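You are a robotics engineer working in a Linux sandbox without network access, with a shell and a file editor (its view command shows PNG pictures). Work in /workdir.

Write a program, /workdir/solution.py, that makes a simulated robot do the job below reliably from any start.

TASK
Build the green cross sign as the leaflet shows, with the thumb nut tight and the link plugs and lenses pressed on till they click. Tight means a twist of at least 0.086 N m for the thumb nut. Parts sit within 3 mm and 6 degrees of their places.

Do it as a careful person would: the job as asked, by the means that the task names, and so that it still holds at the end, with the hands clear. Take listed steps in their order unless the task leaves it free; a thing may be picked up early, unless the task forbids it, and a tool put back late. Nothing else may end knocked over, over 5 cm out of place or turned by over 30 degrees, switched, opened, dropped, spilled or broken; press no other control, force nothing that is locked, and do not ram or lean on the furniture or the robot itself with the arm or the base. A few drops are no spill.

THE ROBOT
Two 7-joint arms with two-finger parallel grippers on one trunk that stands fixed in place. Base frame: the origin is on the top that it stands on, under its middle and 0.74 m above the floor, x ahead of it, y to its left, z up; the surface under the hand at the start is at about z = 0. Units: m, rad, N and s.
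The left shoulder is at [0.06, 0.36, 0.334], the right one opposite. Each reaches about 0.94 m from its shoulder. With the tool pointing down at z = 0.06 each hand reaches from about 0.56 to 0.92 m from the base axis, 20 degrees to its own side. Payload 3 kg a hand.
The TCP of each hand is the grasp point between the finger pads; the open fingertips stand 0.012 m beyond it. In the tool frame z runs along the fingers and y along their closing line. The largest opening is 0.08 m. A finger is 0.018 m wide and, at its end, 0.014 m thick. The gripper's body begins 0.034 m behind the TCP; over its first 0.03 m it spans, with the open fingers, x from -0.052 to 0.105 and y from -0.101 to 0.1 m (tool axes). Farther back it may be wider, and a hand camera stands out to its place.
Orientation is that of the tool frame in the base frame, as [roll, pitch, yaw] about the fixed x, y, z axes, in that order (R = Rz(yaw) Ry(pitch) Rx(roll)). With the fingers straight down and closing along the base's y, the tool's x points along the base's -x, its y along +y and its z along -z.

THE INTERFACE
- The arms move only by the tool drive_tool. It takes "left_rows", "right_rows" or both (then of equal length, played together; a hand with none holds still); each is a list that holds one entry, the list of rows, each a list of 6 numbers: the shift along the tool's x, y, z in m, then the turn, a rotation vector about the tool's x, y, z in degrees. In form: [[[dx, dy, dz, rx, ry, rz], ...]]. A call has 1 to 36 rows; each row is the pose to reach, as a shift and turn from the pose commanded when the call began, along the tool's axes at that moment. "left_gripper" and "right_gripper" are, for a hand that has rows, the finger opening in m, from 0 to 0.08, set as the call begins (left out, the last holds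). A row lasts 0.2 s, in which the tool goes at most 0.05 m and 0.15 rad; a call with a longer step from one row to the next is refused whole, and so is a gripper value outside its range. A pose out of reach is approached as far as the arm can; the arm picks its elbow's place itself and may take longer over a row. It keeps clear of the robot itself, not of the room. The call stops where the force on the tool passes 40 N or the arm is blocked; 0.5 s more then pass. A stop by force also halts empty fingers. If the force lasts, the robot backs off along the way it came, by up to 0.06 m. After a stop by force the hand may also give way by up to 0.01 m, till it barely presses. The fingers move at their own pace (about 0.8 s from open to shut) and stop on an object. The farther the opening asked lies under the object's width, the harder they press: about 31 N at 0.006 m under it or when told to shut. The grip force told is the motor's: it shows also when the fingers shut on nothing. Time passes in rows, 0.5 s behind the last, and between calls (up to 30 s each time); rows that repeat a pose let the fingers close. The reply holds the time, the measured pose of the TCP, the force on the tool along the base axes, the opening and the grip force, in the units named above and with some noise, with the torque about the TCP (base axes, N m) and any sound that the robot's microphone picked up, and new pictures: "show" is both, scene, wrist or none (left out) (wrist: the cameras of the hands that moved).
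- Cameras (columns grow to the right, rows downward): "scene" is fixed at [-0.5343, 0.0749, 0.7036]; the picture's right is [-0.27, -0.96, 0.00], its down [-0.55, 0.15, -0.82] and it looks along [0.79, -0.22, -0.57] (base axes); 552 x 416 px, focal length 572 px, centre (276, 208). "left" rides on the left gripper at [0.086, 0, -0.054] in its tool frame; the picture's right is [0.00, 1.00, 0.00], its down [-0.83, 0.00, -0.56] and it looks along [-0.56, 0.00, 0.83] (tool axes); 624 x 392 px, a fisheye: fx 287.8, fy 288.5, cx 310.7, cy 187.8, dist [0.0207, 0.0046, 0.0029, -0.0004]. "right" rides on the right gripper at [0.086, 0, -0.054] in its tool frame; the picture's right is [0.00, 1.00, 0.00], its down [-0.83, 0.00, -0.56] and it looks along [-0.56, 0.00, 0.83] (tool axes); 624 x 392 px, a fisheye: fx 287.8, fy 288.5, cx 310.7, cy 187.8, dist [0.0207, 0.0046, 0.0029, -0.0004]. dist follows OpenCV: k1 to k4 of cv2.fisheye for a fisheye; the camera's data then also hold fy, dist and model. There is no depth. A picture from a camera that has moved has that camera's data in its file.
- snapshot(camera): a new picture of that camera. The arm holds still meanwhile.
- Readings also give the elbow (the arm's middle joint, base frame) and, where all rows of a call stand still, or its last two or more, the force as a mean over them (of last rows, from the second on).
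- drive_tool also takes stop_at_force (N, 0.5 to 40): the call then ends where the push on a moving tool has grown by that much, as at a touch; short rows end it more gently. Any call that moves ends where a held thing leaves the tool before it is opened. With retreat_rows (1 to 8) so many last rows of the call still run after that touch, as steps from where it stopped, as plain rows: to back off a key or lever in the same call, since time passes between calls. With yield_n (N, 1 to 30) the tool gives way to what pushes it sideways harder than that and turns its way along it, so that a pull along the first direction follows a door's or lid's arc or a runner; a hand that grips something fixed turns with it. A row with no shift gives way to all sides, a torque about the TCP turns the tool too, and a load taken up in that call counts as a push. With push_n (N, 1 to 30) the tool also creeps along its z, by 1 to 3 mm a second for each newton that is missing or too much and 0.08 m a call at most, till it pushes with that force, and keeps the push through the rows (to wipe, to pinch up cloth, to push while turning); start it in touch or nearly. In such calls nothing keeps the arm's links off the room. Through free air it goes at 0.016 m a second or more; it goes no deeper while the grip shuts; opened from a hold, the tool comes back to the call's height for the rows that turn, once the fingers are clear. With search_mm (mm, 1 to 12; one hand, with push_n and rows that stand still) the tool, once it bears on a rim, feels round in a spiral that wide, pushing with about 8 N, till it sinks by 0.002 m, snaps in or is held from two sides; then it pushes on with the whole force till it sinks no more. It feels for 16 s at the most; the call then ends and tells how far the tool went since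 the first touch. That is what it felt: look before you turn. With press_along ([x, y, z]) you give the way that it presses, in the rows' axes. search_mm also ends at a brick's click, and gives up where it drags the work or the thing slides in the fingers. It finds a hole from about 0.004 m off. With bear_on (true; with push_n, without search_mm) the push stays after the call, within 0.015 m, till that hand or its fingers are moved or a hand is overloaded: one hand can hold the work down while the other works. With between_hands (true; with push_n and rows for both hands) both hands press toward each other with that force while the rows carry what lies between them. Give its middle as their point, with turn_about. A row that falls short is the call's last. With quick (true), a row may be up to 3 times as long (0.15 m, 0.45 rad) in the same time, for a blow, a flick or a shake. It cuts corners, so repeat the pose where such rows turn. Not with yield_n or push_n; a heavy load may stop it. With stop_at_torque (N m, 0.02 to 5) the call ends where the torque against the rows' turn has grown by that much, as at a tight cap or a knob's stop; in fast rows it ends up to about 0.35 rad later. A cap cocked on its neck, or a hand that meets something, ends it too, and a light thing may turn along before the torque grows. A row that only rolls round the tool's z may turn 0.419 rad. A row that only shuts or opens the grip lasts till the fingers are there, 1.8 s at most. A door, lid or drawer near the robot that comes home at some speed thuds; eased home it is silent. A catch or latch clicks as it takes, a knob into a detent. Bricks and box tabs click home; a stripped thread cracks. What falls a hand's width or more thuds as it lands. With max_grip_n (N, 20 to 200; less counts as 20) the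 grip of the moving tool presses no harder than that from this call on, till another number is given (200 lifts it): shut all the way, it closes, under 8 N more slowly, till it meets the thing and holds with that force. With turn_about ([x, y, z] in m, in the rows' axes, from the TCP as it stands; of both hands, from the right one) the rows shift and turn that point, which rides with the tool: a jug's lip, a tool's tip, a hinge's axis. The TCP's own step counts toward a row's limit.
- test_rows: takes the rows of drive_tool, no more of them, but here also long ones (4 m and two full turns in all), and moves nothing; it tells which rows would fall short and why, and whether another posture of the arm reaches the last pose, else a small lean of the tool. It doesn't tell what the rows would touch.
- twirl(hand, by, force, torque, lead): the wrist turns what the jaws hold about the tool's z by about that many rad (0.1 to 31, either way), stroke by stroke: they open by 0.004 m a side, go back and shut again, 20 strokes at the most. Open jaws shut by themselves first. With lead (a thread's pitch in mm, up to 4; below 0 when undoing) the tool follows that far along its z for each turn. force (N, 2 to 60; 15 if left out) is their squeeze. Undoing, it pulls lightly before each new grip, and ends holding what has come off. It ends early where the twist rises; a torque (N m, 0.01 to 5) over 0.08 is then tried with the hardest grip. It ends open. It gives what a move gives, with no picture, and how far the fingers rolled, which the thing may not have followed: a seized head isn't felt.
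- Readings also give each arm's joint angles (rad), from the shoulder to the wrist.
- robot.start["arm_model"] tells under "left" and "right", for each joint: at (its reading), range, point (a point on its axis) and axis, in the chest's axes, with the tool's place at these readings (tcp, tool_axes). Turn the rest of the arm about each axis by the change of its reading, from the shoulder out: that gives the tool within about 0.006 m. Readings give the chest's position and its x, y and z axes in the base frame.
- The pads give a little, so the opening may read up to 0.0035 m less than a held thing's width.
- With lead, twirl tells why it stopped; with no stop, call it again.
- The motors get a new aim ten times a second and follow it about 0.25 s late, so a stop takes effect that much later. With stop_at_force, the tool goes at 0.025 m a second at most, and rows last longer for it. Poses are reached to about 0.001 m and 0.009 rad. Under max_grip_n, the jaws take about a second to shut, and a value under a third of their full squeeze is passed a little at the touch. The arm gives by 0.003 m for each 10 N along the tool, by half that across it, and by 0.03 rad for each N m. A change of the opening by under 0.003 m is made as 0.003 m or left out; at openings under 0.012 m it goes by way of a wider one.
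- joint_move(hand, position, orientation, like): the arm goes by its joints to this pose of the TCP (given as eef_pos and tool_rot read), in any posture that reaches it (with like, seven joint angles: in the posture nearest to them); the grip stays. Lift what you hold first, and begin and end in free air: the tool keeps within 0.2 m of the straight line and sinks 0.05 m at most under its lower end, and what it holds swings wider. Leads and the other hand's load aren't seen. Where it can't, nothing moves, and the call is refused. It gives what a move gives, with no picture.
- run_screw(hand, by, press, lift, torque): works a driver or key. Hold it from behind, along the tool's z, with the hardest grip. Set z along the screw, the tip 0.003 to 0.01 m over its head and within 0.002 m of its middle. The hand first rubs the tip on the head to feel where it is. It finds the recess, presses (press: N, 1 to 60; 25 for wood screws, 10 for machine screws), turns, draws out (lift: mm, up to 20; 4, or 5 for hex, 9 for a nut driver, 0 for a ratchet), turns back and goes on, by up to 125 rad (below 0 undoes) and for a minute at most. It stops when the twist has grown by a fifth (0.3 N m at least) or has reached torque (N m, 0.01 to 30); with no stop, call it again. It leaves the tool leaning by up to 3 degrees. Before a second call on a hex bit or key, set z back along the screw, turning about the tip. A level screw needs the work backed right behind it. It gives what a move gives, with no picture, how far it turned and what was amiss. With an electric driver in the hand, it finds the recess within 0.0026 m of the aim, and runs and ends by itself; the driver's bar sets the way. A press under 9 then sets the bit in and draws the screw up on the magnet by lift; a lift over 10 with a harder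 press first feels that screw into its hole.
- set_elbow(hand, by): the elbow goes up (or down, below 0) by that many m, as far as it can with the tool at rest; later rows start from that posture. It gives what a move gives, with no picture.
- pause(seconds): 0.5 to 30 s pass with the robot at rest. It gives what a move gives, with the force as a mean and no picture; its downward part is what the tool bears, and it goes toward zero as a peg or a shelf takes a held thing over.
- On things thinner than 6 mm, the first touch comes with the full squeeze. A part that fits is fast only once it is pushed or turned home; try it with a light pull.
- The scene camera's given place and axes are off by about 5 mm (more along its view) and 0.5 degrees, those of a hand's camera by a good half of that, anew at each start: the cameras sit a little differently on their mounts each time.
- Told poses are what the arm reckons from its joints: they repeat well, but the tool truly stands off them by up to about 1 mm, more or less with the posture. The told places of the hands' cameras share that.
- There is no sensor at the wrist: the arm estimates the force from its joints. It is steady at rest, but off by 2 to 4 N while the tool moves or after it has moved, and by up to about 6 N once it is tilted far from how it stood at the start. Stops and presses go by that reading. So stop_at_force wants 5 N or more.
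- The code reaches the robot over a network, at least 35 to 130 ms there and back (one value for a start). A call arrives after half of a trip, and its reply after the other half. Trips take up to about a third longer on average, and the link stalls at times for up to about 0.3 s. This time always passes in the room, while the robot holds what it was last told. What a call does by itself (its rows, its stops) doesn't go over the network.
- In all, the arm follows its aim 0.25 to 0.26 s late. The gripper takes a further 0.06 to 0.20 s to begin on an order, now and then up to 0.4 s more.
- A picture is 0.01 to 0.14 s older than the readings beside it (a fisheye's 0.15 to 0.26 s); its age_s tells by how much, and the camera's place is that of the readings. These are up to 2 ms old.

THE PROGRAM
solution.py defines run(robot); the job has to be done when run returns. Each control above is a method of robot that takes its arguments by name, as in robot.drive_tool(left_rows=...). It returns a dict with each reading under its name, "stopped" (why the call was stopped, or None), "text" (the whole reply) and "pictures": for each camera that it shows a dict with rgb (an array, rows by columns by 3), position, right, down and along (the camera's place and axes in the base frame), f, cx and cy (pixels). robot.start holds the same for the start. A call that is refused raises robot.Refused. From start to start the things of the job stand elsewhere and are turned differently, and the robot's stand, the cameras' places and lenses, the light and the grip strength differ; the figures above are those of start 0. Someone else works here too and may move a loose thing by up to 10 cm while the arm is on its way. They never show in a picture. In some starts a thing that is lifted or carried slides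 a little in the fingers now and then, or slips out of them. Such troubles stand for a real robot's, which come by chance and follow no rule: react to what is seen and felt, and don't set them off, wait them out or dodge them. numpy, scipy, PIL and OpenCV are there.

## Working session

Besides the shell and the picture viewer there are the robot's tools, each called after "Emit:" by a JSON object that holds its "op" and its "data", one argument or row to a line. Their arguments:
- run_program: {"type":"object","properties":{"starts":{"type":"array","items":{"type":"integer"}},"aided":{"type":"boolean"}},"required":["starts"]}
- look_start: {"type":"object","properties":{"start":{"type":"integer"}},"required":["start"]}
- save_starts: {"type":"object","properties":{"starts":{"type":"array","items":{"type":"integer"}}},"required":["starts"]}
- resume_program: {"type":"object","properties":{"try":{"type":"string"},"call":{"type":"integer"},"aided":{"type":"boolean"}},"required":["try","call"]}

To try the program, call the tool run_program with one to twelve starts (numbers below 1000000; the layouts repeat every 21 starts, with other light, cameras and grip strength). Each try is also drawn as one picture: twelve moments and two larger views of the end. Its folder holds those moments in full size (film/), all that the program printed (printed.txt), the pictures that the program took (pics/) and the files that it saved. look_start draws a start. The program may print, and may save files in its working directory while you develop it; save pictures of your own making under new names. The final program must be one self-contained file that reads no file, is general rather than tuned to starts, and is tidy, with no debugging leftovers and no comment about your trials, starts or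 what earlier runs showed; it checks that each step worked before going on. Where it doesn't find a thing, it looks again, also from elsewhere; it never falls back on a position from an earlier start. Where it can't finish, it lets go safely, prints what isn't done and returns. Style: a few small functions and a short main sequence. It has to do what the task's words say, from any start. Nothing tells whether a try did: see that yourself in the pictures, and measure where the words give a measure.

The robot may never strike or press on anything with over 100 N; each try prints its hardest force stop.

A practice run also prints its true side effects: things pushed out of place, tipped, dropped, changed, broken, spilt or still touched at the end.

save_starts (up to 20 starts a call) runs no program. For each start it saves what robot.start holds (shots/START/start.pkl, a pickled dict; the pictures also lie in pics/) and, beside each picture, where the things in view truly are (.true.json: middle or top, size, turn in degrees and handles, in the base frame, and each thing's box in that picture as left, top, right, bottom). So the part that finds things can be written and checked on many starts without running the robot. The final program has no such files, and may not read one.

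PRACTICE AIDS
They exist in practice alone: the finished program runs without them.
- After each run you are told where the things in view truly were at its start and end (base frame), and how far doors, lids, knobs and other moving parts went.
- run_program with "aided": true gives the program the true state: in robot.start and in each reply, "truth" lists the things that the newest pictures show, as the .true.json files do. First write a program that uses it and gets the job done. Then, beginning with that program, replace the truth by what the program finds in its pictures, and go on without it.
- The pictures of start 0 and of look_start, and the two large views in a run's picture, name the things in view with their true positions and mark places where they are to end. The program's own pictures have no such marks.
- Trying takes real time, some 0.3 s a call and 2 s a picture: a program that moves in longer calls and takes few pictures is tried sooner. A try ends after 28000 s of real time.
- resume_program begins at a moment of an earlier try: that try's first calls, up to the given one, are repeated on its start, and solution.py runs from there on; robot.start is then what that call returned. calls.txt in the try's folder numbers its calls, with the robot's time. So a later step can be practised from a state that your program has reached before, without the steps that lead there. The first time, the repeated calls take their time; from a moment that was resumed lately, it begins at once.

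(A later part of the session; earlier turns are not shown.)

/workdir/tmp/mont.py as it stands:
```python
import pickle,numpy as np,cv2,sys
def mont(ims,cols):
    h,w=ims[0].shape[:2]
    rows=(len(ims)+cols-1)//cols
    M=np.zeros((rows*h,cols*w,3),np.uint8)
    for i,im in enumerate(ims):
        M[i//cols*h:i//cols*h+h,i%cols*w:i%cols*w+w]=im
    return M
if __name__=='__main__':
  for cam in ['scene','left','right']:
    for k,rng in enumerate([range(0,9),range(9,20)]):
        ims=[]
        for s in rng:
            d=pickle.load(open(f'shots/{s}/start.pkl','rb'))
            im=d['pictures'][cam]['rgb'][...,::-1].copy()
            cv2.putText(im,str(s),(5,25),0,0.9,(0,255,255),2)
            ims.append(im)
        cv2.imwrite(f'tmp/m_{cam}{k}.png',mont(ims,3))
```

View /workdir/tmp/m_scene0.png

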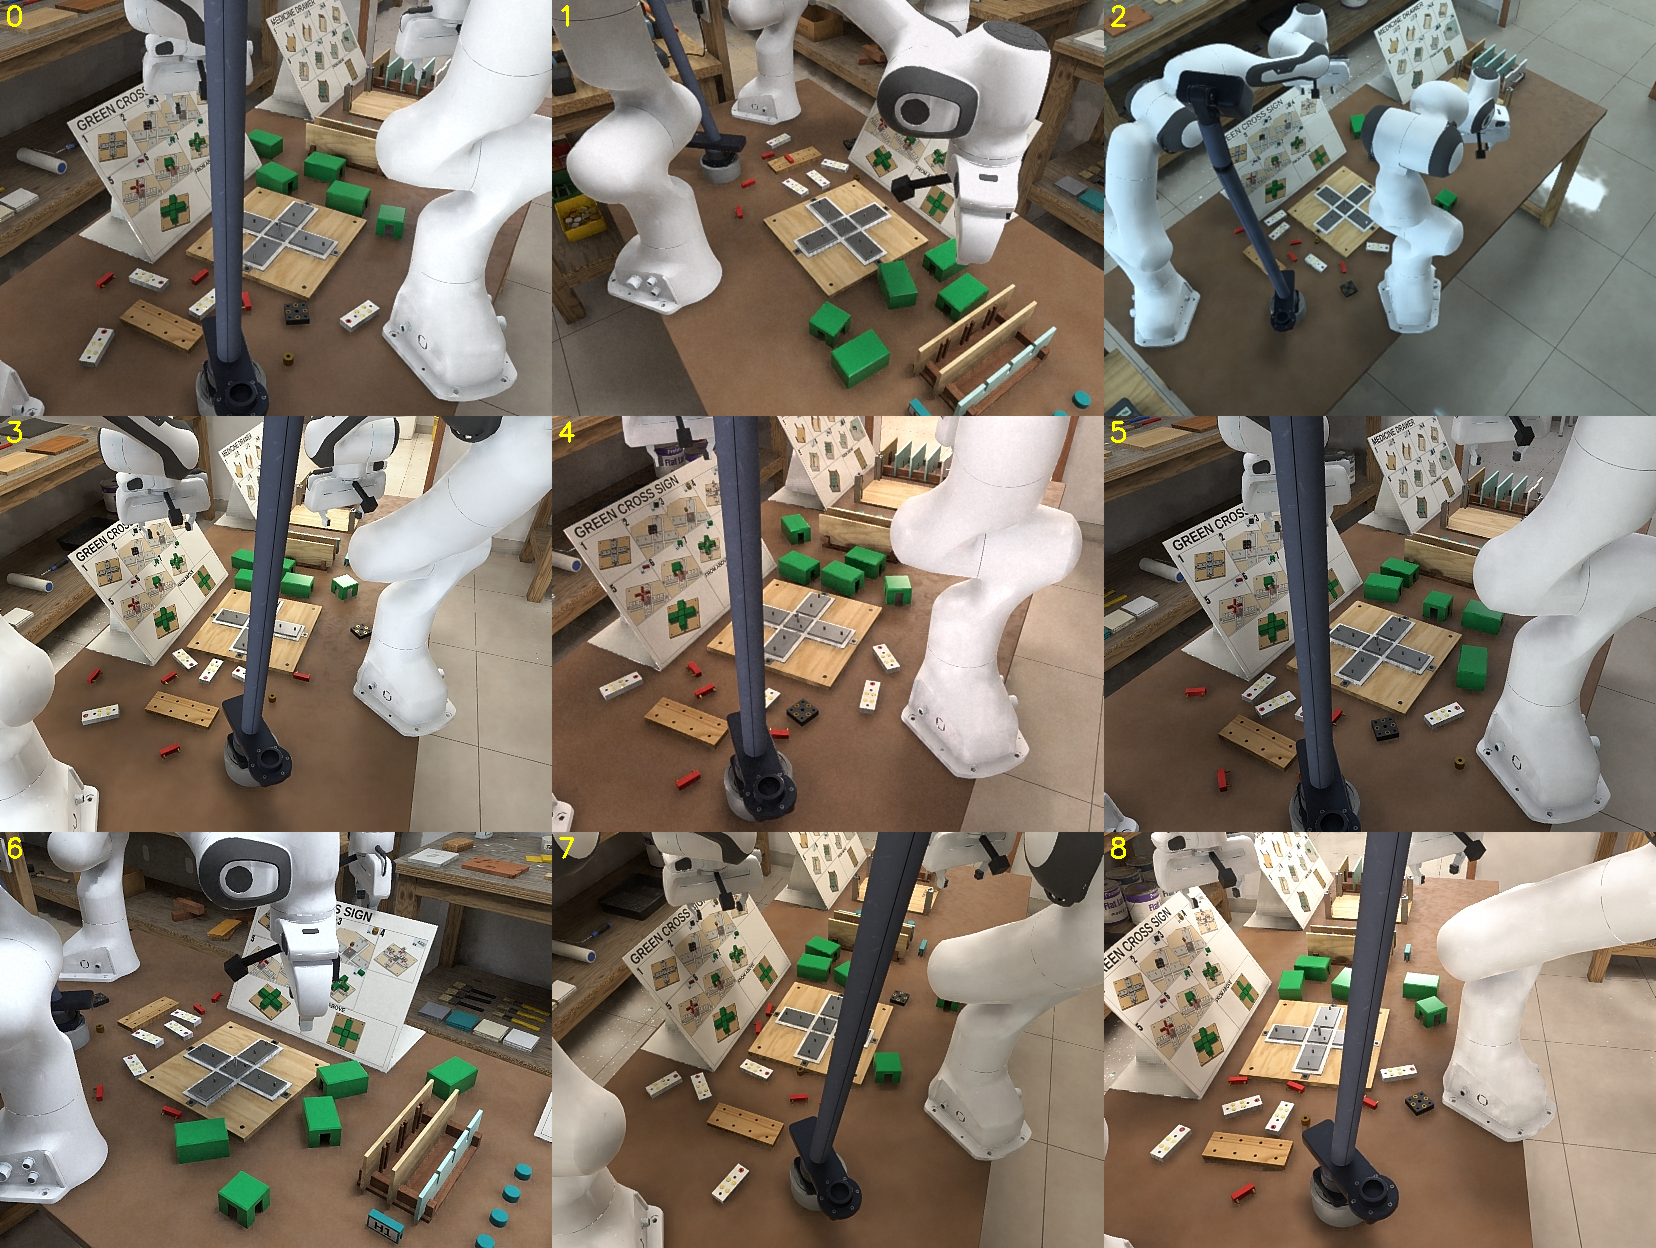

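View /workdir/tmp/m_scene1.png

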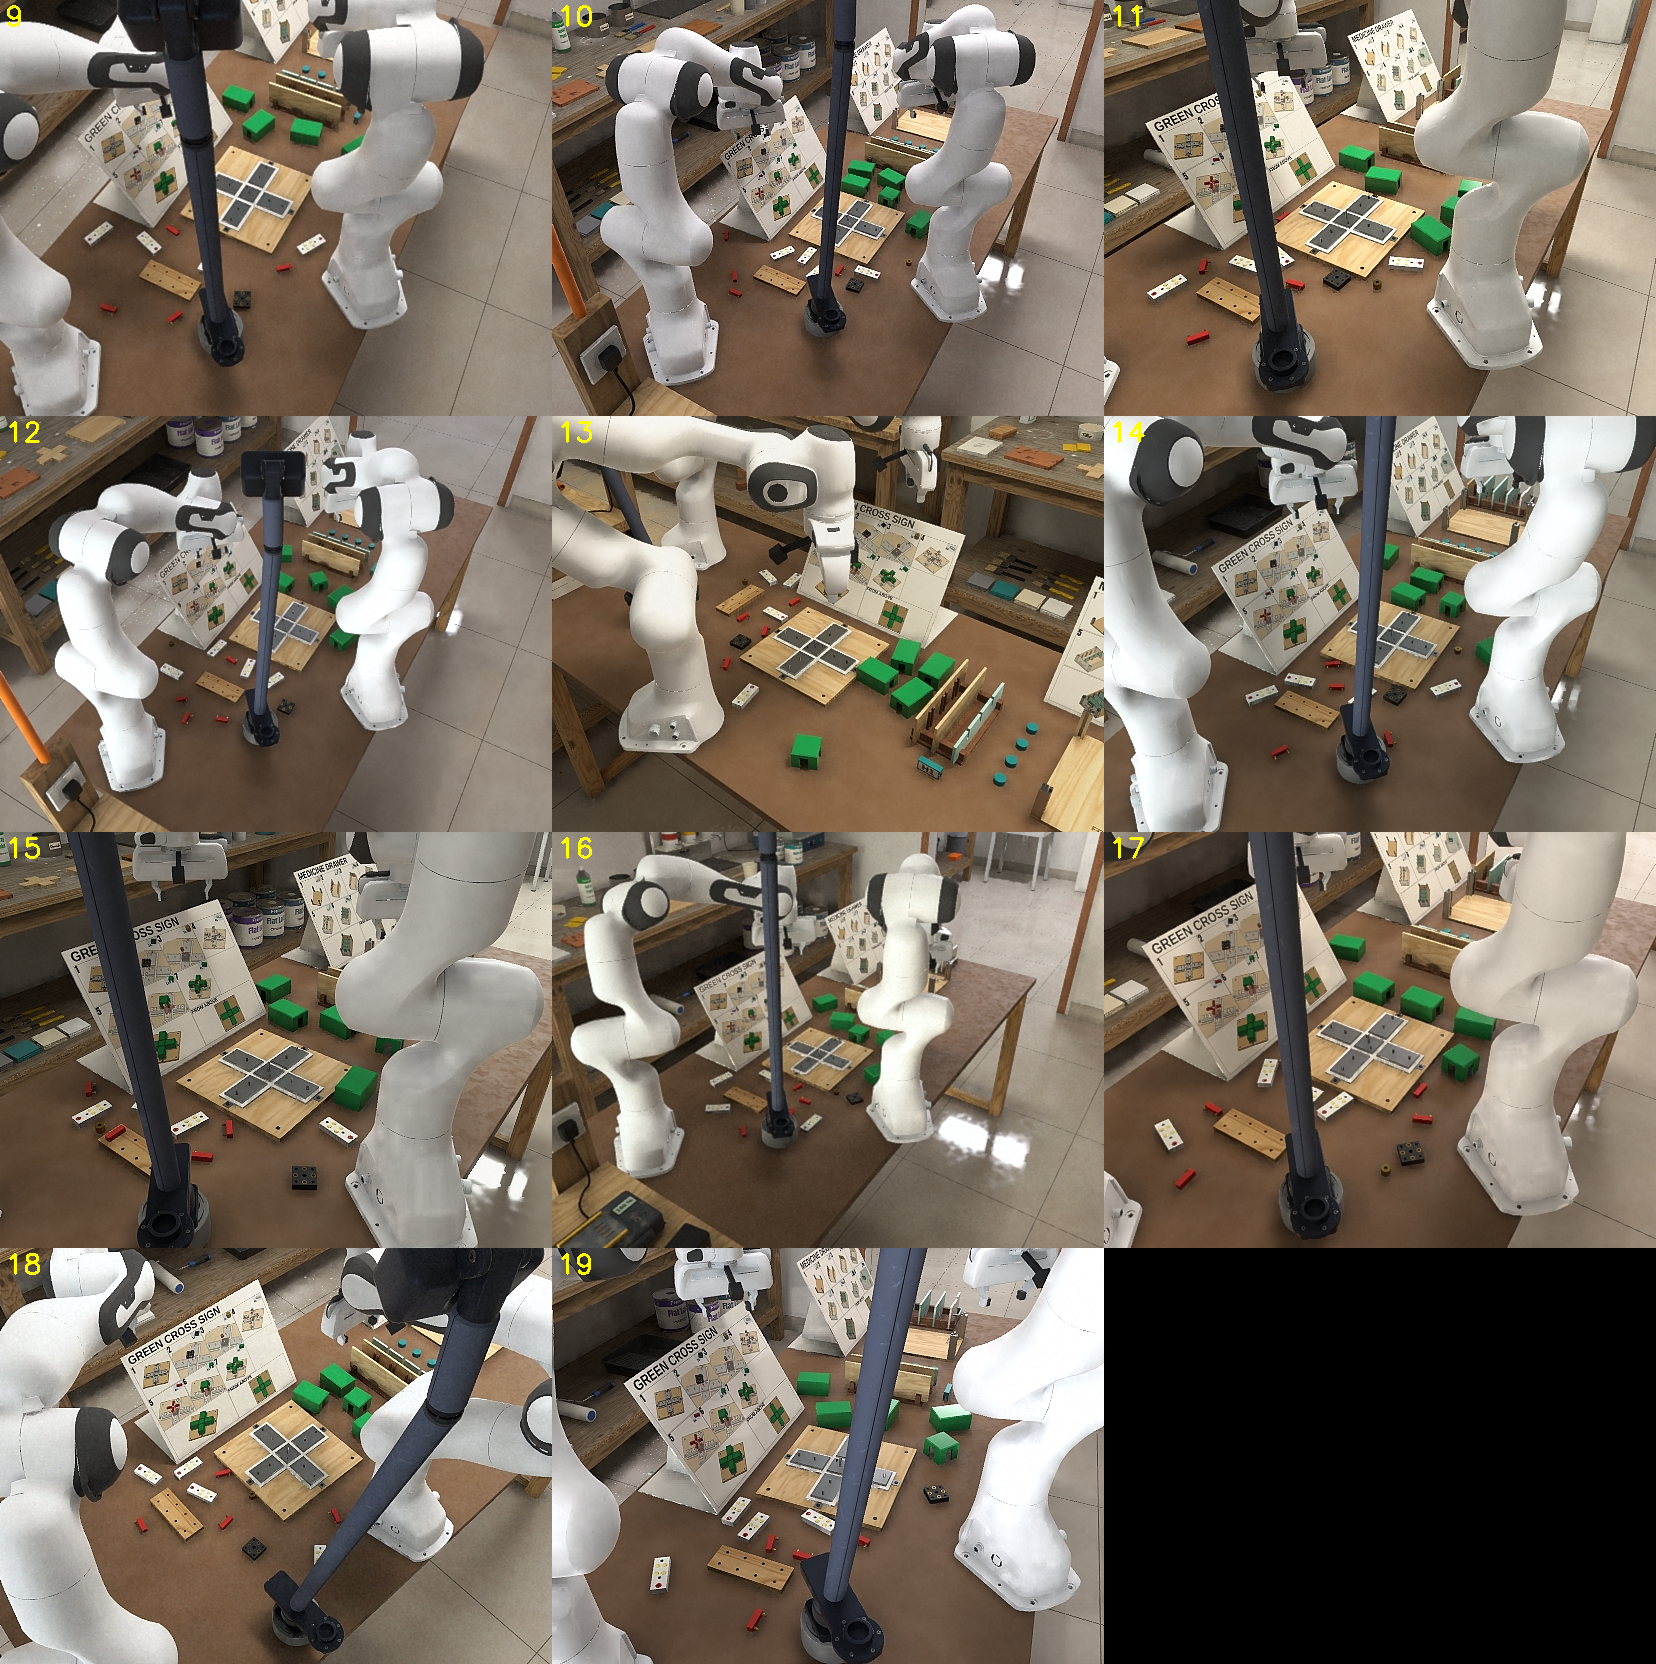

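```bash
cd /workdir; cat > tmp/truth.py <<'E'
import json
def truth(s):
    out=[]
    for c in ['scene','left','right']:
        for t in json.load(open(f'/workdir/shots/{s}/pics/000_{c}.true.json'))['things']:
            if not any(o['name']==t['name'] and o['centre']==t['centre'] for o in out): out.append(t)
    return sorted(out,key=lambda t:t['name'])
if __name__=='__main__':
    import numpy as np,cv2
    from mont import mont
    ims=[]
    for s in range(20):
        T=truth(s)
        im=np.full((500,500,3),255,np.uint8)
        P=lambda p:(int((0.4-p[1])*500),int((0.9-p[0])*500))
        for b in (0.36,-0.36): cv2.circle(im,P((0.06,b)),45,(128,128,128),1)
        cv2.circle(im,P((0,0)),4,(0,0,0),1)
        for t in T:
            c=np.array(t['centre'][:2]);a=np.radians(t['yaw']);sx,sy=t['size'][:2]
            R=np.array([[np.cos(a),-np.sin(a)],[np.sin(a),np.cos(a)]])
            pts=[P(c+R@np.array([i*sx/2,j*sy/2])) for i,j in[(1,1),(1,-1),(-1,-1),(-1,1)]]
            col={'link plug':(0,0,255),'long lens':(0,160,0),'square lens':(0,160,0),'thumb nut':(0,160,200),'light module':(200,100,0)}.get(t['name'],(0,0,0))
            cv2.polylines(im,[np.array(pts)],True,col,1)
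        cv2.putText(im,str(s),(5,25),0,0.9,(0,0,0),2);cv2.rectangle(im,(0,0),(499,499),(0,0,0))
        ims.append(im)
        print(s,len(T),[(t['centre'],t['yaw'],t['tilt']) for t in T if t['name'] in('link plug','sign leaflet')], set(t['name'] for t in T)-{'link plug','long lens','square lens','thumb nut','light module','driver block','sign leaflet'},[(t['name'],t['centre'],t['tilt']) for t in T if t['name']!='link plug' and (t['tilt']!=0 or t['foot_top_z'][0]>0.001)])
    cv2.imwrite('tmp/layouts.png',mont(ims,5))
E
python3 tmp/truth.py
```

```text
0 16 [([0.258, -0.042, 0.006], -135.0, 90), ([0.193, -0.062, 0.006], -3.0, 90), ([0.314, 0.17, 0.006], 136.0, 90), ([0.282, 0.005, 0.006], -51.0, 90), ([0.565, 0.005, 0.133], -44.0, 0)] set() []
1 16 [([0.099, 0.095, 0.006], 42.0, 90), ([0.168, 0.071, 0.014], -47.0, 0), ([0.084, -0.038, 0.006], 48.0, 90), ([0.099, -0.154, 0.006], 118.0, 90), ([0.541, 0.039, 0.133], -45.0, 0)] set() []
2 16 [([0.132, -0.158, 0.006], 12.0, 90), ([0.18, -0.003, 0.006], 37.0, 90), ([0.297, 0.169, 0.006], -64.0, 90), ([0.239, -0.012, 0.006], -80.0, 90), ([0.541, 0.032, 0.133], -45.0, 0)] {'label clip'} []
3 16 [([0.154, -0.189, 0.006], -135.0, 90), ([0.275, 0.081, 0.006], 111.0, 90), ([0.085, 0.131, 0.006], 94.0, 90), ([0.355, 0.229, 0.006], 138.0, 90), ([0.551, 0.021, 0.133], -45.0, 0)] set() []
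4 16 [([0.236, 0.041, 0.006], 110.0, 90), ([0.302, 0.054, 0.006], 18.0, 90), ([0.058, 0.101, 0.006], -71.0, 90), ([0.1, -0.056, 0.006], -112.0, 90), ([0.539, 0.022, 0.133], -47.0, 0)] set() []
5 16 [([0.111, 0.142, 0.006], -176.0, 90), ([0.193, -0.053, 0.006], 135.0, 90), ([0.325, 0.192, 0.006], 81.0, 90), ([0.553, 0.009, 0.133], -45.0, 0)] {'side panel'} [('side panel', [0.61, -0.418, 0.046], 0)]
6 16 [([0.234, -0.278, 0.006], 146.0, 90), ([0.293, 0.089, 0.006], -60.0, 90), ([0.095, -0.201, 0.006], 94.0, 90), ([0.335, 0.14, 0.006], -117.0, 90), ([0.571, 0.01, 0.133], -45.0, 0)] set() []
7 16 [([0.188, -0.039, 0.006], 72.0, 90), ([0.148, -0.086, 0.006], 48.0, 90), ([0.426, -0.026, 0.006], -22.0, 90), ([0.473, -0.078, 0.006], 149.0, 90), ([0.551, 0.021, 0.133], -45.0, 0)] set() []
8 16 [([0.145, -0.152, 0.006], -159.0, 90), ([0.26, -0.055, 0.006], 26.0, 90), ([0.097, 0.125, 0.006], 94.0, 90), ([0.344, 0.027, 0.006], 57.0, 90), ([0.561, 0.02, 0.133], -45.0, 0)] set() []
9 16 [([0.117, -0.189, 0.006], 86.0, 90), ([0.317, 0.042, 0.006], -146.0, 90), ([0.073, 0.09, 0.006], 111.0, 90), ([0.142, 0.236, 0.006], 57.0, 90), ([0.557, 0.013, 0.133], -45.0, 0)] set() []
10 16 [([0.224, 0.206, 0.006], -2.0, 90), ([0.404, 0.205, 0.006], -11.0, 90), ([0.164, -0.092, 0.006], 138.0, 90), ([0.157, 0.211, 0.006], 47.0, 90), ([0.569, 0.002, 0.133], -43.0, 0)] set() []
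11 16 [([0.287, 0.138, 0.006], 172.0, 90), ([0.425, -0.032, 0.006], -45.0, 90), ([0.183, -0.033, 0.006], 55.0, 90), ([0.099, 0.144, 0.006], -77.0, 90), ([0.551, 0.021, 0.133], -45.0, 0)] set() []
12 16 [([0.158, 0.203, 0.006], 88.0, 90), ([0.063, 0.099, 0.006], -116.0, 90), ([0.089, 0.198, 0.006], 142.0, 90), ([0.272, 0.025, 0.006], -140.0, 90), ([0.551, 0.021, 0.133], -45.0, 0)] set() []
13 16 [([0.181, -0.004, 0.006], -137.0, 90), ([0.327, 0.049, 0.006], -141.0, 90), ([0.239, -0.074, 0.006], -104.0, 90), ([0.133, -0.187, 0.006], 75.0, 90), ([0.551, 0.021, 0.133], -45.0, 0)] set() []
14 16 [([0.043, -0.075, 0.006], -180.0, 90), ([0.305, -0.005, 0.006], 79.0, 90), ([0.069, 0.157, 0.006], 108.0, 90), ([0.225, 0.003, 0.006], 74.0, 90), ([0.525, 0.046, 0.133], -46.0, 0)] set() []
15 16 [([0.148, -0.037, 0.006], -105.0, 90), ([0.359, 0.185, 0.006], -171.0, 90), ([0.208, -0.081, 0.006], 1.0, 90), ([0.207, 0.115, 0.014], -44.0, 0), ([0.551, 0.021, 0.133], -45.0, 0)] set() []
16 16 [([0.137, -0.094, 0.006], -128.0, 90), ([0.088, -0.04, 0.006], -28.0, 90), ([0.03, 0.104, 0.006], 4.0, 90), ([0.203, -0.082, 0.006], 127.0, 90)] {'label clip'} []
17 16 [([0.215, -0.24, 0.006], -48.0, 90), ([0.142, -0.226, 0.006], -113.0, 90), ([0.252, 0.153, 0.006], 42.0, 90), ([0.105, 0.201, 0.006], -43.0, 90), ([0.545, 0.04, 0.133], -45.0, 0)] set() []
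18 16 [([0.396, -0.117, 0.006], 67.0, 90), ([0.127, -0.238, 0.006], -23.0, 90), ([0.411, 0.117, 0.006], -8.0, 90), ([0.287, -0.037, 0.006], -79.0, 90)] {'side panel'} [('side panel', [0.336, -0.626, 0.046], 0)]
19 16 [([0.158, -0.122, 0.006], 35.0, 90), ([0.166, -0.015, 0.006], -132.0, 90), ([0.215, 0.028, 0.006], 149.0, 90), ([0.067, 0.102, 0.006], 136.0, 90), ([0.551, 0.021, 0.133], -45.0, 0)] {'label clip'} []
```

View /workdir/tmp/layouts.png

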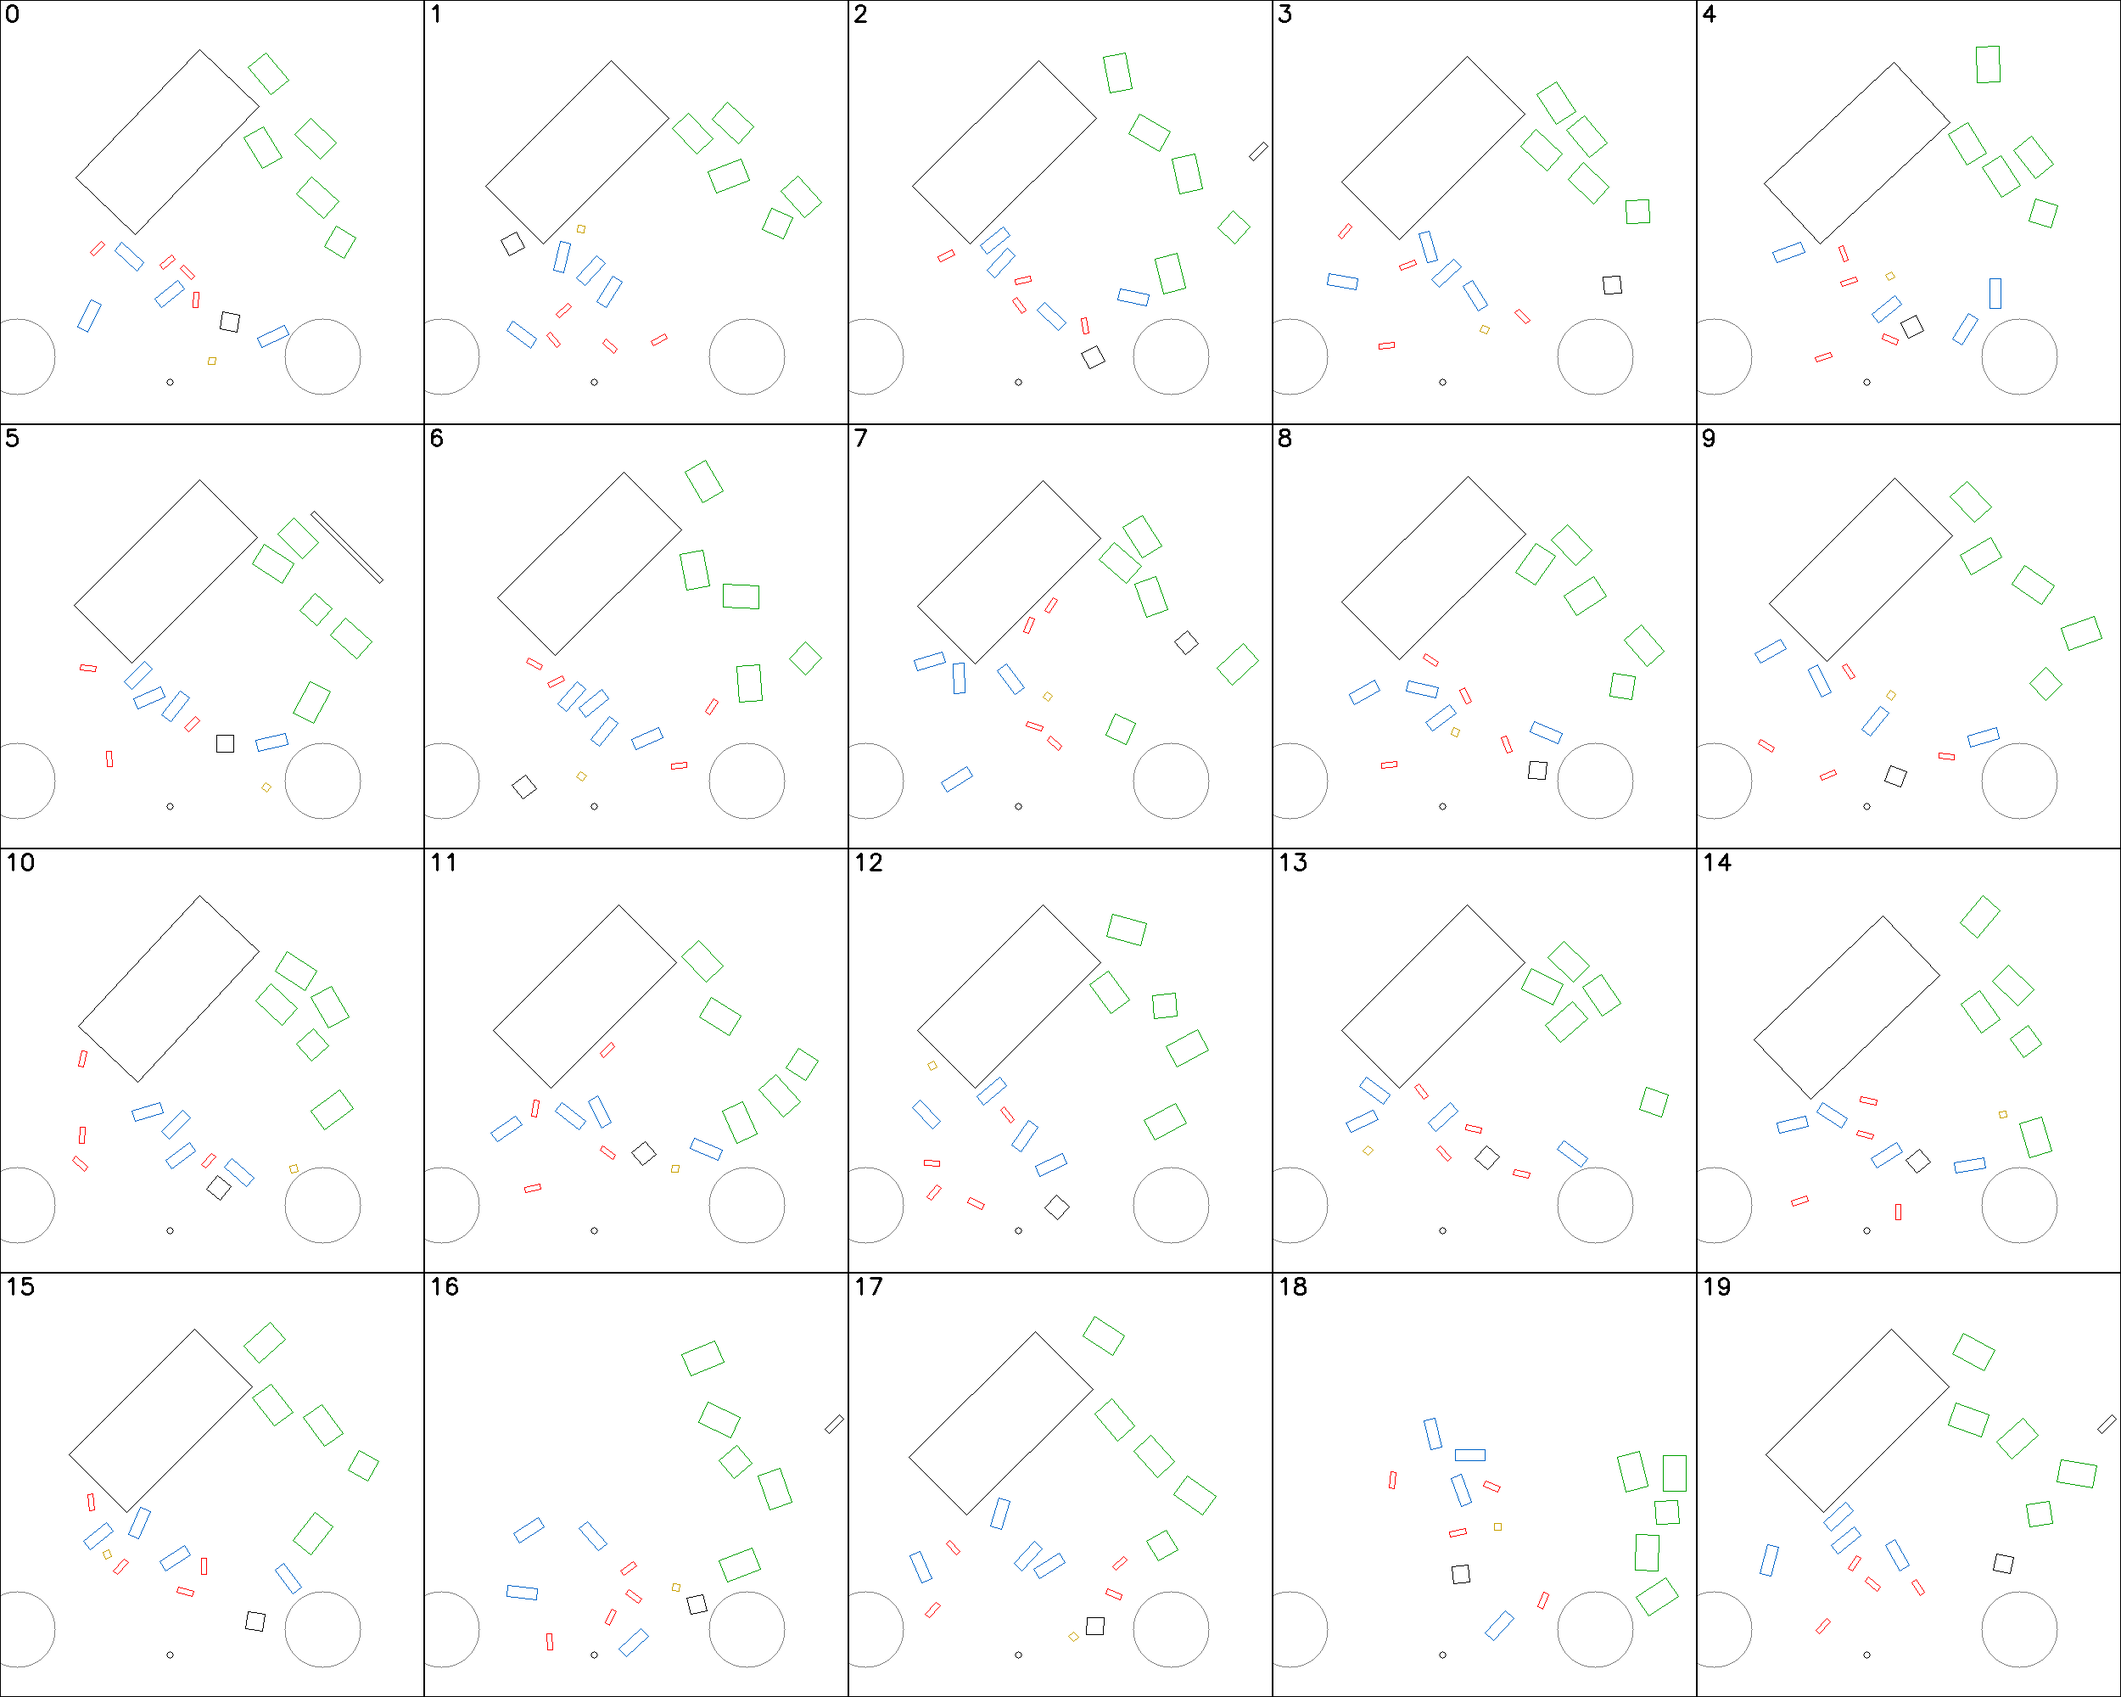

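```bash
cd /workdir; cat > solution.py <<'E'
import numpy as np, pickle
from scipy.spatial.transform import Rotation as Rot

class H:
    def __init__(s, robot):
        s.robot=robot; s.r=dict(robot.start)
    def pose(s,h):
        return np.array(s.r[h+'_eef_pos']), Rot.from_euler('xyz',s.r[h+'_tool_rot']).as_matrix()
    def move(s,h,p,R,step=0.04,turn=0.13,**kw):
        p0,R0=s.pose(h)
        d=R0.T@(np.array(p)-p0); w=Rot.from_matrix(R0.T@R).as_rotvec()
        n=int(max(1,np.ceil(np.linalg.norm(d)/step),np.ceil(np.linalg.norm(w)/turn)))
        rows=[[*(d*i/n),*np.degrees(w*i/n)] for i in range(1,n+1)]
        r=s.robot.drive_tool(**{h+'_rows':[[list(map(float,x)) for x in rows]]},**kw)
        s.r.update(r); print(r['text']); return r
def down(yaw,tilt=0):
    # heading = direction of tool -x
    return Rot.from_euler('z',yaw,degrees=True).as_matrix()@Rot.from_euler('y',-tilt,degrees=True).as_matrix()@np.diag([-1.,1,-1])
def run(robot):
    h=H(robot); pics=[]
    def snap(c):
        r=robot.snapshot(camera=c); print(r.keys(), r['text']); pics.append(r['pictures'][c])
    h.move('left',[0.4,0.35,0.4],down(0))
    c=np.array([0.565,0.005,0]); n=np.array([0.695,0.719,0]); t=np.array([0.719,-0.695,0])
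    R=down(46,25)
    for z,back in ((0.32,0.17),(0.2,0.21)):
        for u in ((0.15,0.05,-0.05,-0.15) if z>0.3 else (-0.15,-0.05,0.05,0.15)):
            cam=c-n*back+t*u+[0,0,z-0.03]
            h.move('right',cam-R@[0.086,0,-0.054],R)
            snap('right')
    h.move('right',[0.36,-0.19,0.15],down(46)); snap('right')
    h.move('right',[0.36,-0.19,0.08],down(46)); snap('right')
    snap('scene')
    pickle.dump(pics,open('pics.pkl','wb'))
E
```

```text
(no output)
```

Emit:
{"op": "run_program", "data": {
  "starts": [0],
  "aided": true
}}

```text
start 0: the program ran to its end; ended at 19 s after 22 calls; force stops 0; side effects: none; picture: runs/003_start0/film.png
truly, at the start (base frame, m): driver block middle [0.141, -0.142, 0.006], turned 80.0 degrees; light module middle [0.107, -0.244, 0.006], turned -65.0 degrees; light module middle [0.295, 0.095, 0.006], turned 48.0 degrees; light module middle [0.207, 0.0, 0.006], turned 128.0 degrees; light module middle [0.155, 0.189, 0.006], turned 154.0 degrees; thumb nut middle [0.049, -0.1, 0.007], turned 84.0 degrees; square lens middle [0.329, -0.402, 0.021], turned -121.0 degrees; link plug middle [0.258, -0.042, 0.006], turned -135.0 degrees; long lens middle [0.434, -0.349, 0.021], turned 48.0 degrees; link plug middle [0.193, -0.062, 0.006], turned -3.0 degrees; long lens middle [0.573, -0.344, 0.021], turned 46.0 degrees; link plug middle [0.314, 0.17, 0.006], turned 136.0 degrees; long lens middle [0.552, -0.22, 0.021], turned 31.0 degrees; link plug middle [0.282, 0.005, 0.006], turned -51.0 degrees; long lens middle [0.726, -0.233, 0.021], turned -141.0 degrees; sign leaflet middle [0.565, 0.005, 0.133], turned -44.0 degrees
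truly, at the end (base frame, m): driver block middle [0.141, -0.142, 0.006], turned 80.0 degrees; light module middle [0.107, -0.244, 0.006], turned -65.0 degrees; light module middle [0.295, 0.095, 0.006], turned 48.0 degrees; light module middle [0.207, 0.0, 0.006], turned 128.0 degrees; light module middle [0.155, 0.189, 0.006], turned 154.0 degrees; thumb nut middle [0.049, -0.1, 0.007], turned 84.0 degrees; square lens middle [0.329, -0.402, 0.021], turned -121.0 degrees; link plug middle [0.258, -0.042, 0.006], turned -135.0 degrees; long lens middle [0.434, -0.349, 0.021], turned 48.0 degrees; link plug middle [0.193, -0.062, 0.006], turned -3.0 degrees; long lens middle [0.573, -0.344, 0.021], turned 46.0 degrees; link plug middle [0.314, 0.17, 0.006], turned 136.0 degrees; long lens middle [0.552, -0.22, 0.021], turned 31.0 degrees; link plug middle [0.282, 0.005, 0.006], turned -51.0 degrees; long lens middle [0.726, -0.233, 0.021], turned -141.0 degrees; sign leaflet middle [0.565, 0.005, 0.133], turned -44.0 degrees
]
left_ft_force: [0.4, 0.1, 0.3]
left_moment: [-0.12, -0.03, -0.07]
left_width: 0.0799
left_grasp_force: 0.0
left_joint angles: [0.368, -0.726, -0.271, 2.532, -0.183, 1.319, 0.209]
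left_elbow: [-0.0719, 0.4352, 0.623]
right_eef_pos: [0.5962, -0.1786, 0.1568]
right_tool_rot: [3.142, 0.436, -2.339]
right_ft_force: [1.3, 0.8, -2.3]
right_moment: [-0.1, -0.06, -0.11]
right_width: 0.0799
right_grasp_force: 0.0
right_joint angles: [-0.716, 0.468, 0.916, 2.379, -0.599, 0.148, -0.141]
right_elbow: [0.2441, -0.433, 0.5941]
right joints allow a turn about the tool's z of: [3.316, -3.84]
chest position: [-0.0, -0.0, 0.3341]
chest axes: [[1.0, -0.0001, 0.0], [0.0001, 1.0, 0.0], [0.0, 0.0, 1.0]]
dict_keys(['stopped', 'text', 'taken', 'truth', 'pictures']) taken
clock: 17.2
left_eef_pos: [0.4005, 0.3494, 0.3997]
left_tool_rot: [3.141, 0.0, 3.141]
left_ft_force: [0.0, -0.2, -1.3]
left_moment: [-0.08, -0.06, -0.05]
left_width: 0.0799
left_grasp_force: 0.1
left_joint angles: [0.368, -0.726, -0.271, 2.532, -0.183, 1.319, 0.209]
left_elbow: [-0.0719, 0.4352, 0.623]
right_eef_pos: [0.3604, -0.189, 0.1509]
right_tool_rot: [3.14, 0.004, -2.347]
right_ft_force: [1.1, 0.2, -0.6]
right_moment: [0.06, 0.11, 0.0]
right_width: 0.0799
right_grasp_force: 0.0
right_joint angles: [-1.7, 0.41, 2.063, 2.859, -0.677, 0.592, 0.192]
right_elbow: [0.1201, -0.4591, 0.6389]
right joints allow a turn about the tool's z of: [2.269, -4.189]
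chest position: [-0.0, -0.0, 0.3341]
chest axes: [[1.0, -0.0001, 0.0], [0.0001, 1.0, 0.0], [0.0, 0.0, 1.0]]
dict_keys(['stopped', 'text', 'taken', 'truth', 'pictures']) taken
clock: 19.0
left_eef_pos: [0.4004, 0.3498, 0.3999]
left_tool_rot: [3.141, 0.002, 3.141]
left_ft_force: [-0.2, 0.4, 0.2]
left_moment: [-0.2, -0.06, -0.05]
left_width: 0.0799
left_grasp_force: 0.0
left_joint angles: [0.368, -0.726, -0.271, 2.532, -0.185, 1.319, 0.209]
left_elbow: [-0.0731, 0.4349, 0.6231]
right_eef_pos: [0.359, -0.1898, 0.08]
right_tool_rot: [-3.138, -0.002, -2.335]
right_ft_force: [0.5, 0.1, -0.7]
right_moment: [-0.13, 0.04, 0.08]
right_width: 0.0799
right_grasp_force: 0.1
right_joint angles: [-0.688, 0.122, 1.079, 2.869, -0.482, 0.243, 0.052]
right_elbow: [0.1659, -0.353, 0.643]
right joints allow a turn about the tool's z of: [2.269, -4.189]
chest position: [-0.0, -0.0, 0.3341]
chest axes: [[1.0, 0.0, 0.0], [0.0, 1.0, 0.0], [0.0, 0.0, 1.0]]
dict_keys(['stopped', 'text', 'taken', 'truth', 'pictures']) taken
dict_keys(['stopped', 'text', 'taken', 'truth', 'pictures']) taken
```

```bash
cd /workdir; ls runs/003_start0 runs/003_start0/*/; cat runs/003_start0/calls.txt | head -30; cat > tmp/v.py <<'E'
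import pickle,sys,cv2,numpy as np
sys.path.insert(0,'/workdir/tmp')
from mont import mont
P=pickle.load(open('runs/003_start0/pics.pkl','rb'))
cv2.imwrite('tmp/a.png',mont([p['rgb'][::-1,::-1,::-1] for p in P[:9]],3))
E
python3 tmp/v.py
```

```text
runs/003_start0:
calls.txt
film
film.png
pics
pics.pkl
printed.txt
solution.py

runs/003_start0/film/:
00_0s.png
01_0s.png
02_6s.png
03_6s.png
04_12s.png
05_12s.png
06_17s.png
07_17s.png
08_19s.png
09_19s.png
10_19s.png
11_19s.png

runs/003_start0/pics/:
000_left.json
000_left.png
000_right.json
000_right.png
000_scene.json
000_scene.png
004_right.json
004_right.png
006_right.json
006_right.png
008_right.json
008_right.png
010_right.json
010_right.png
013_right.json
013_right.png
015_right.json
015_right.png
017_right.json
017_right.png
019_right.json
019_right.png
022_right.json
022_right.png
024_right.json
024_right.png
025_scene.json
025_scene.png
1 3.5 s drive_tool
2 6.3 s drive_tool
3 6.3 s snapshot
4 7.5 s drive_tool
5 7.6 s snapshot
6 8.9 s drive_tool
7 9.0 s snapshot
8 10.2 s drive_tool
9 10.2 s snapshot
10 11.6 s drive_tool
11 11.7 s snapshot
12 12.8 s drive_tool
13 12.9 s snapshot
14 14.1 s drive_tool
15 14.2 s snapshot
16 15.3 s drive_tool
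17 15.4 s snapshot
18 17.2 s drive_tool
19 17.2 s snapshot
20 19.0 s drive_tool
21 19.0 s snapshot
22 19.1 s snapshot
```

View /workdir/tmp/a.png

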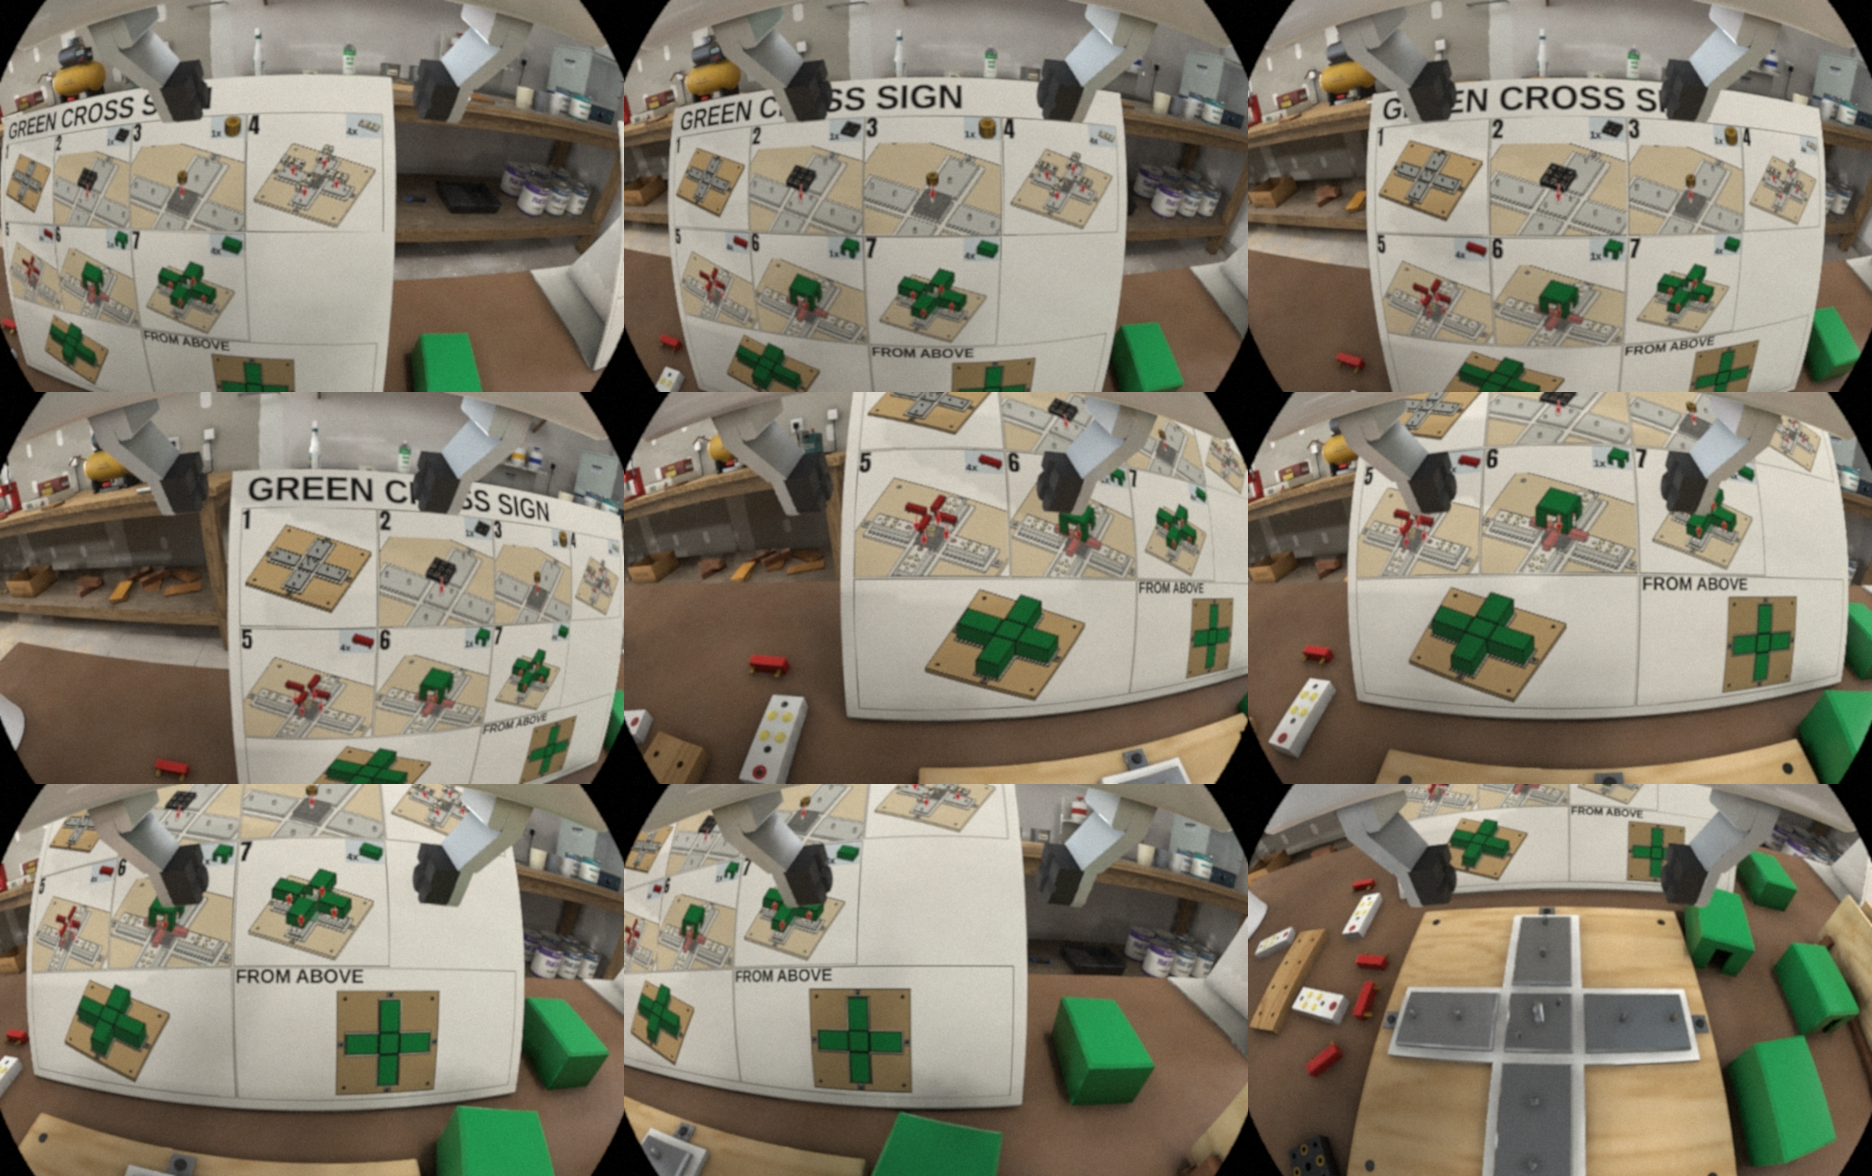

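```bash
cd /workdir; cat > tmp/cam.py <<'E'
import numpy as np,cv2,pickle,sys
sys.path.insert(0,'/workdir/tmp')
from mont import mont
def proj(pic,P):
    d=np.asarray(P,float)-pic['position']
    x,y,z=d@pic['right'],d@pic['down'],d@pic['along']
    if 'dist' not in pic: return np.stack([pic['cx']+pic['f']*x/z,pic['cy']+pic['f']*y/z],-1)
    r=np.hypot(x,y)+1e-12; th=np.arctan2(r,z); k=pic['dist']; t2=th*th
    td=th*(1+t2*(k[0]+t2*(k[1]+t2*(k[2]+t2*k[3]))))
    return np.stack([pic['cx']+pic['f']*td*x/r,pic['cy']+pic['fy']*td*y/r],-1)
def ortho(pic,c,z,half,res,yaw=0,grid=0):
    n=int(round(2*half/res)); u=(np.arange(n)-(n-1)/2)*res
    U,V=np.meshgrid(u,-u); a=np.radians(yaw)
    P=np.stack([c[0]+U*np.cos(a)-V*np.sin(a),c[1]+U*np.sin(a)+V*np.cos(a),np.full_like(U,z)],-1)
    m=proj(pic,P).astype(np.float32)
    im=cv2.remap(np.ascontiguousarray(pic['rgb'][...,::-1]),m[...,0],m[...,1],cv2.INTER_CUBIC)
    if grid:
        for i in np.arange(-int(half/grid),int(half/grid)+1):
            for j in np.arange(-int(half/grid),int(half/grid)+1):
                cv2.circle(im,(int(round((n-1)/2+i*grid/res)),int(round((n-1)/2+j*grid/res))),1,(255,0,255) if i or j else (255,255,0),-1)
    return im
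E
cat > tmp/v.py <<'E'
from cam import *
P=pickle.load(open('runs/003_start0/pics.pkl','rb'))
a=cv2.resize(P[9]['rgb'][::-1,::-1,::-1],None,fx=2,fy=2,interpolation=cv2.INTER_CUBIC)
b=ortho(P[8],(0.36,-0.19),0.018,0.1568,0.0004,45,0.02)
cv2.imwrite('tmp/a.png',np.hstack([a,b]))
E
python3 tmp/v.py
```

```text
(no output)
```

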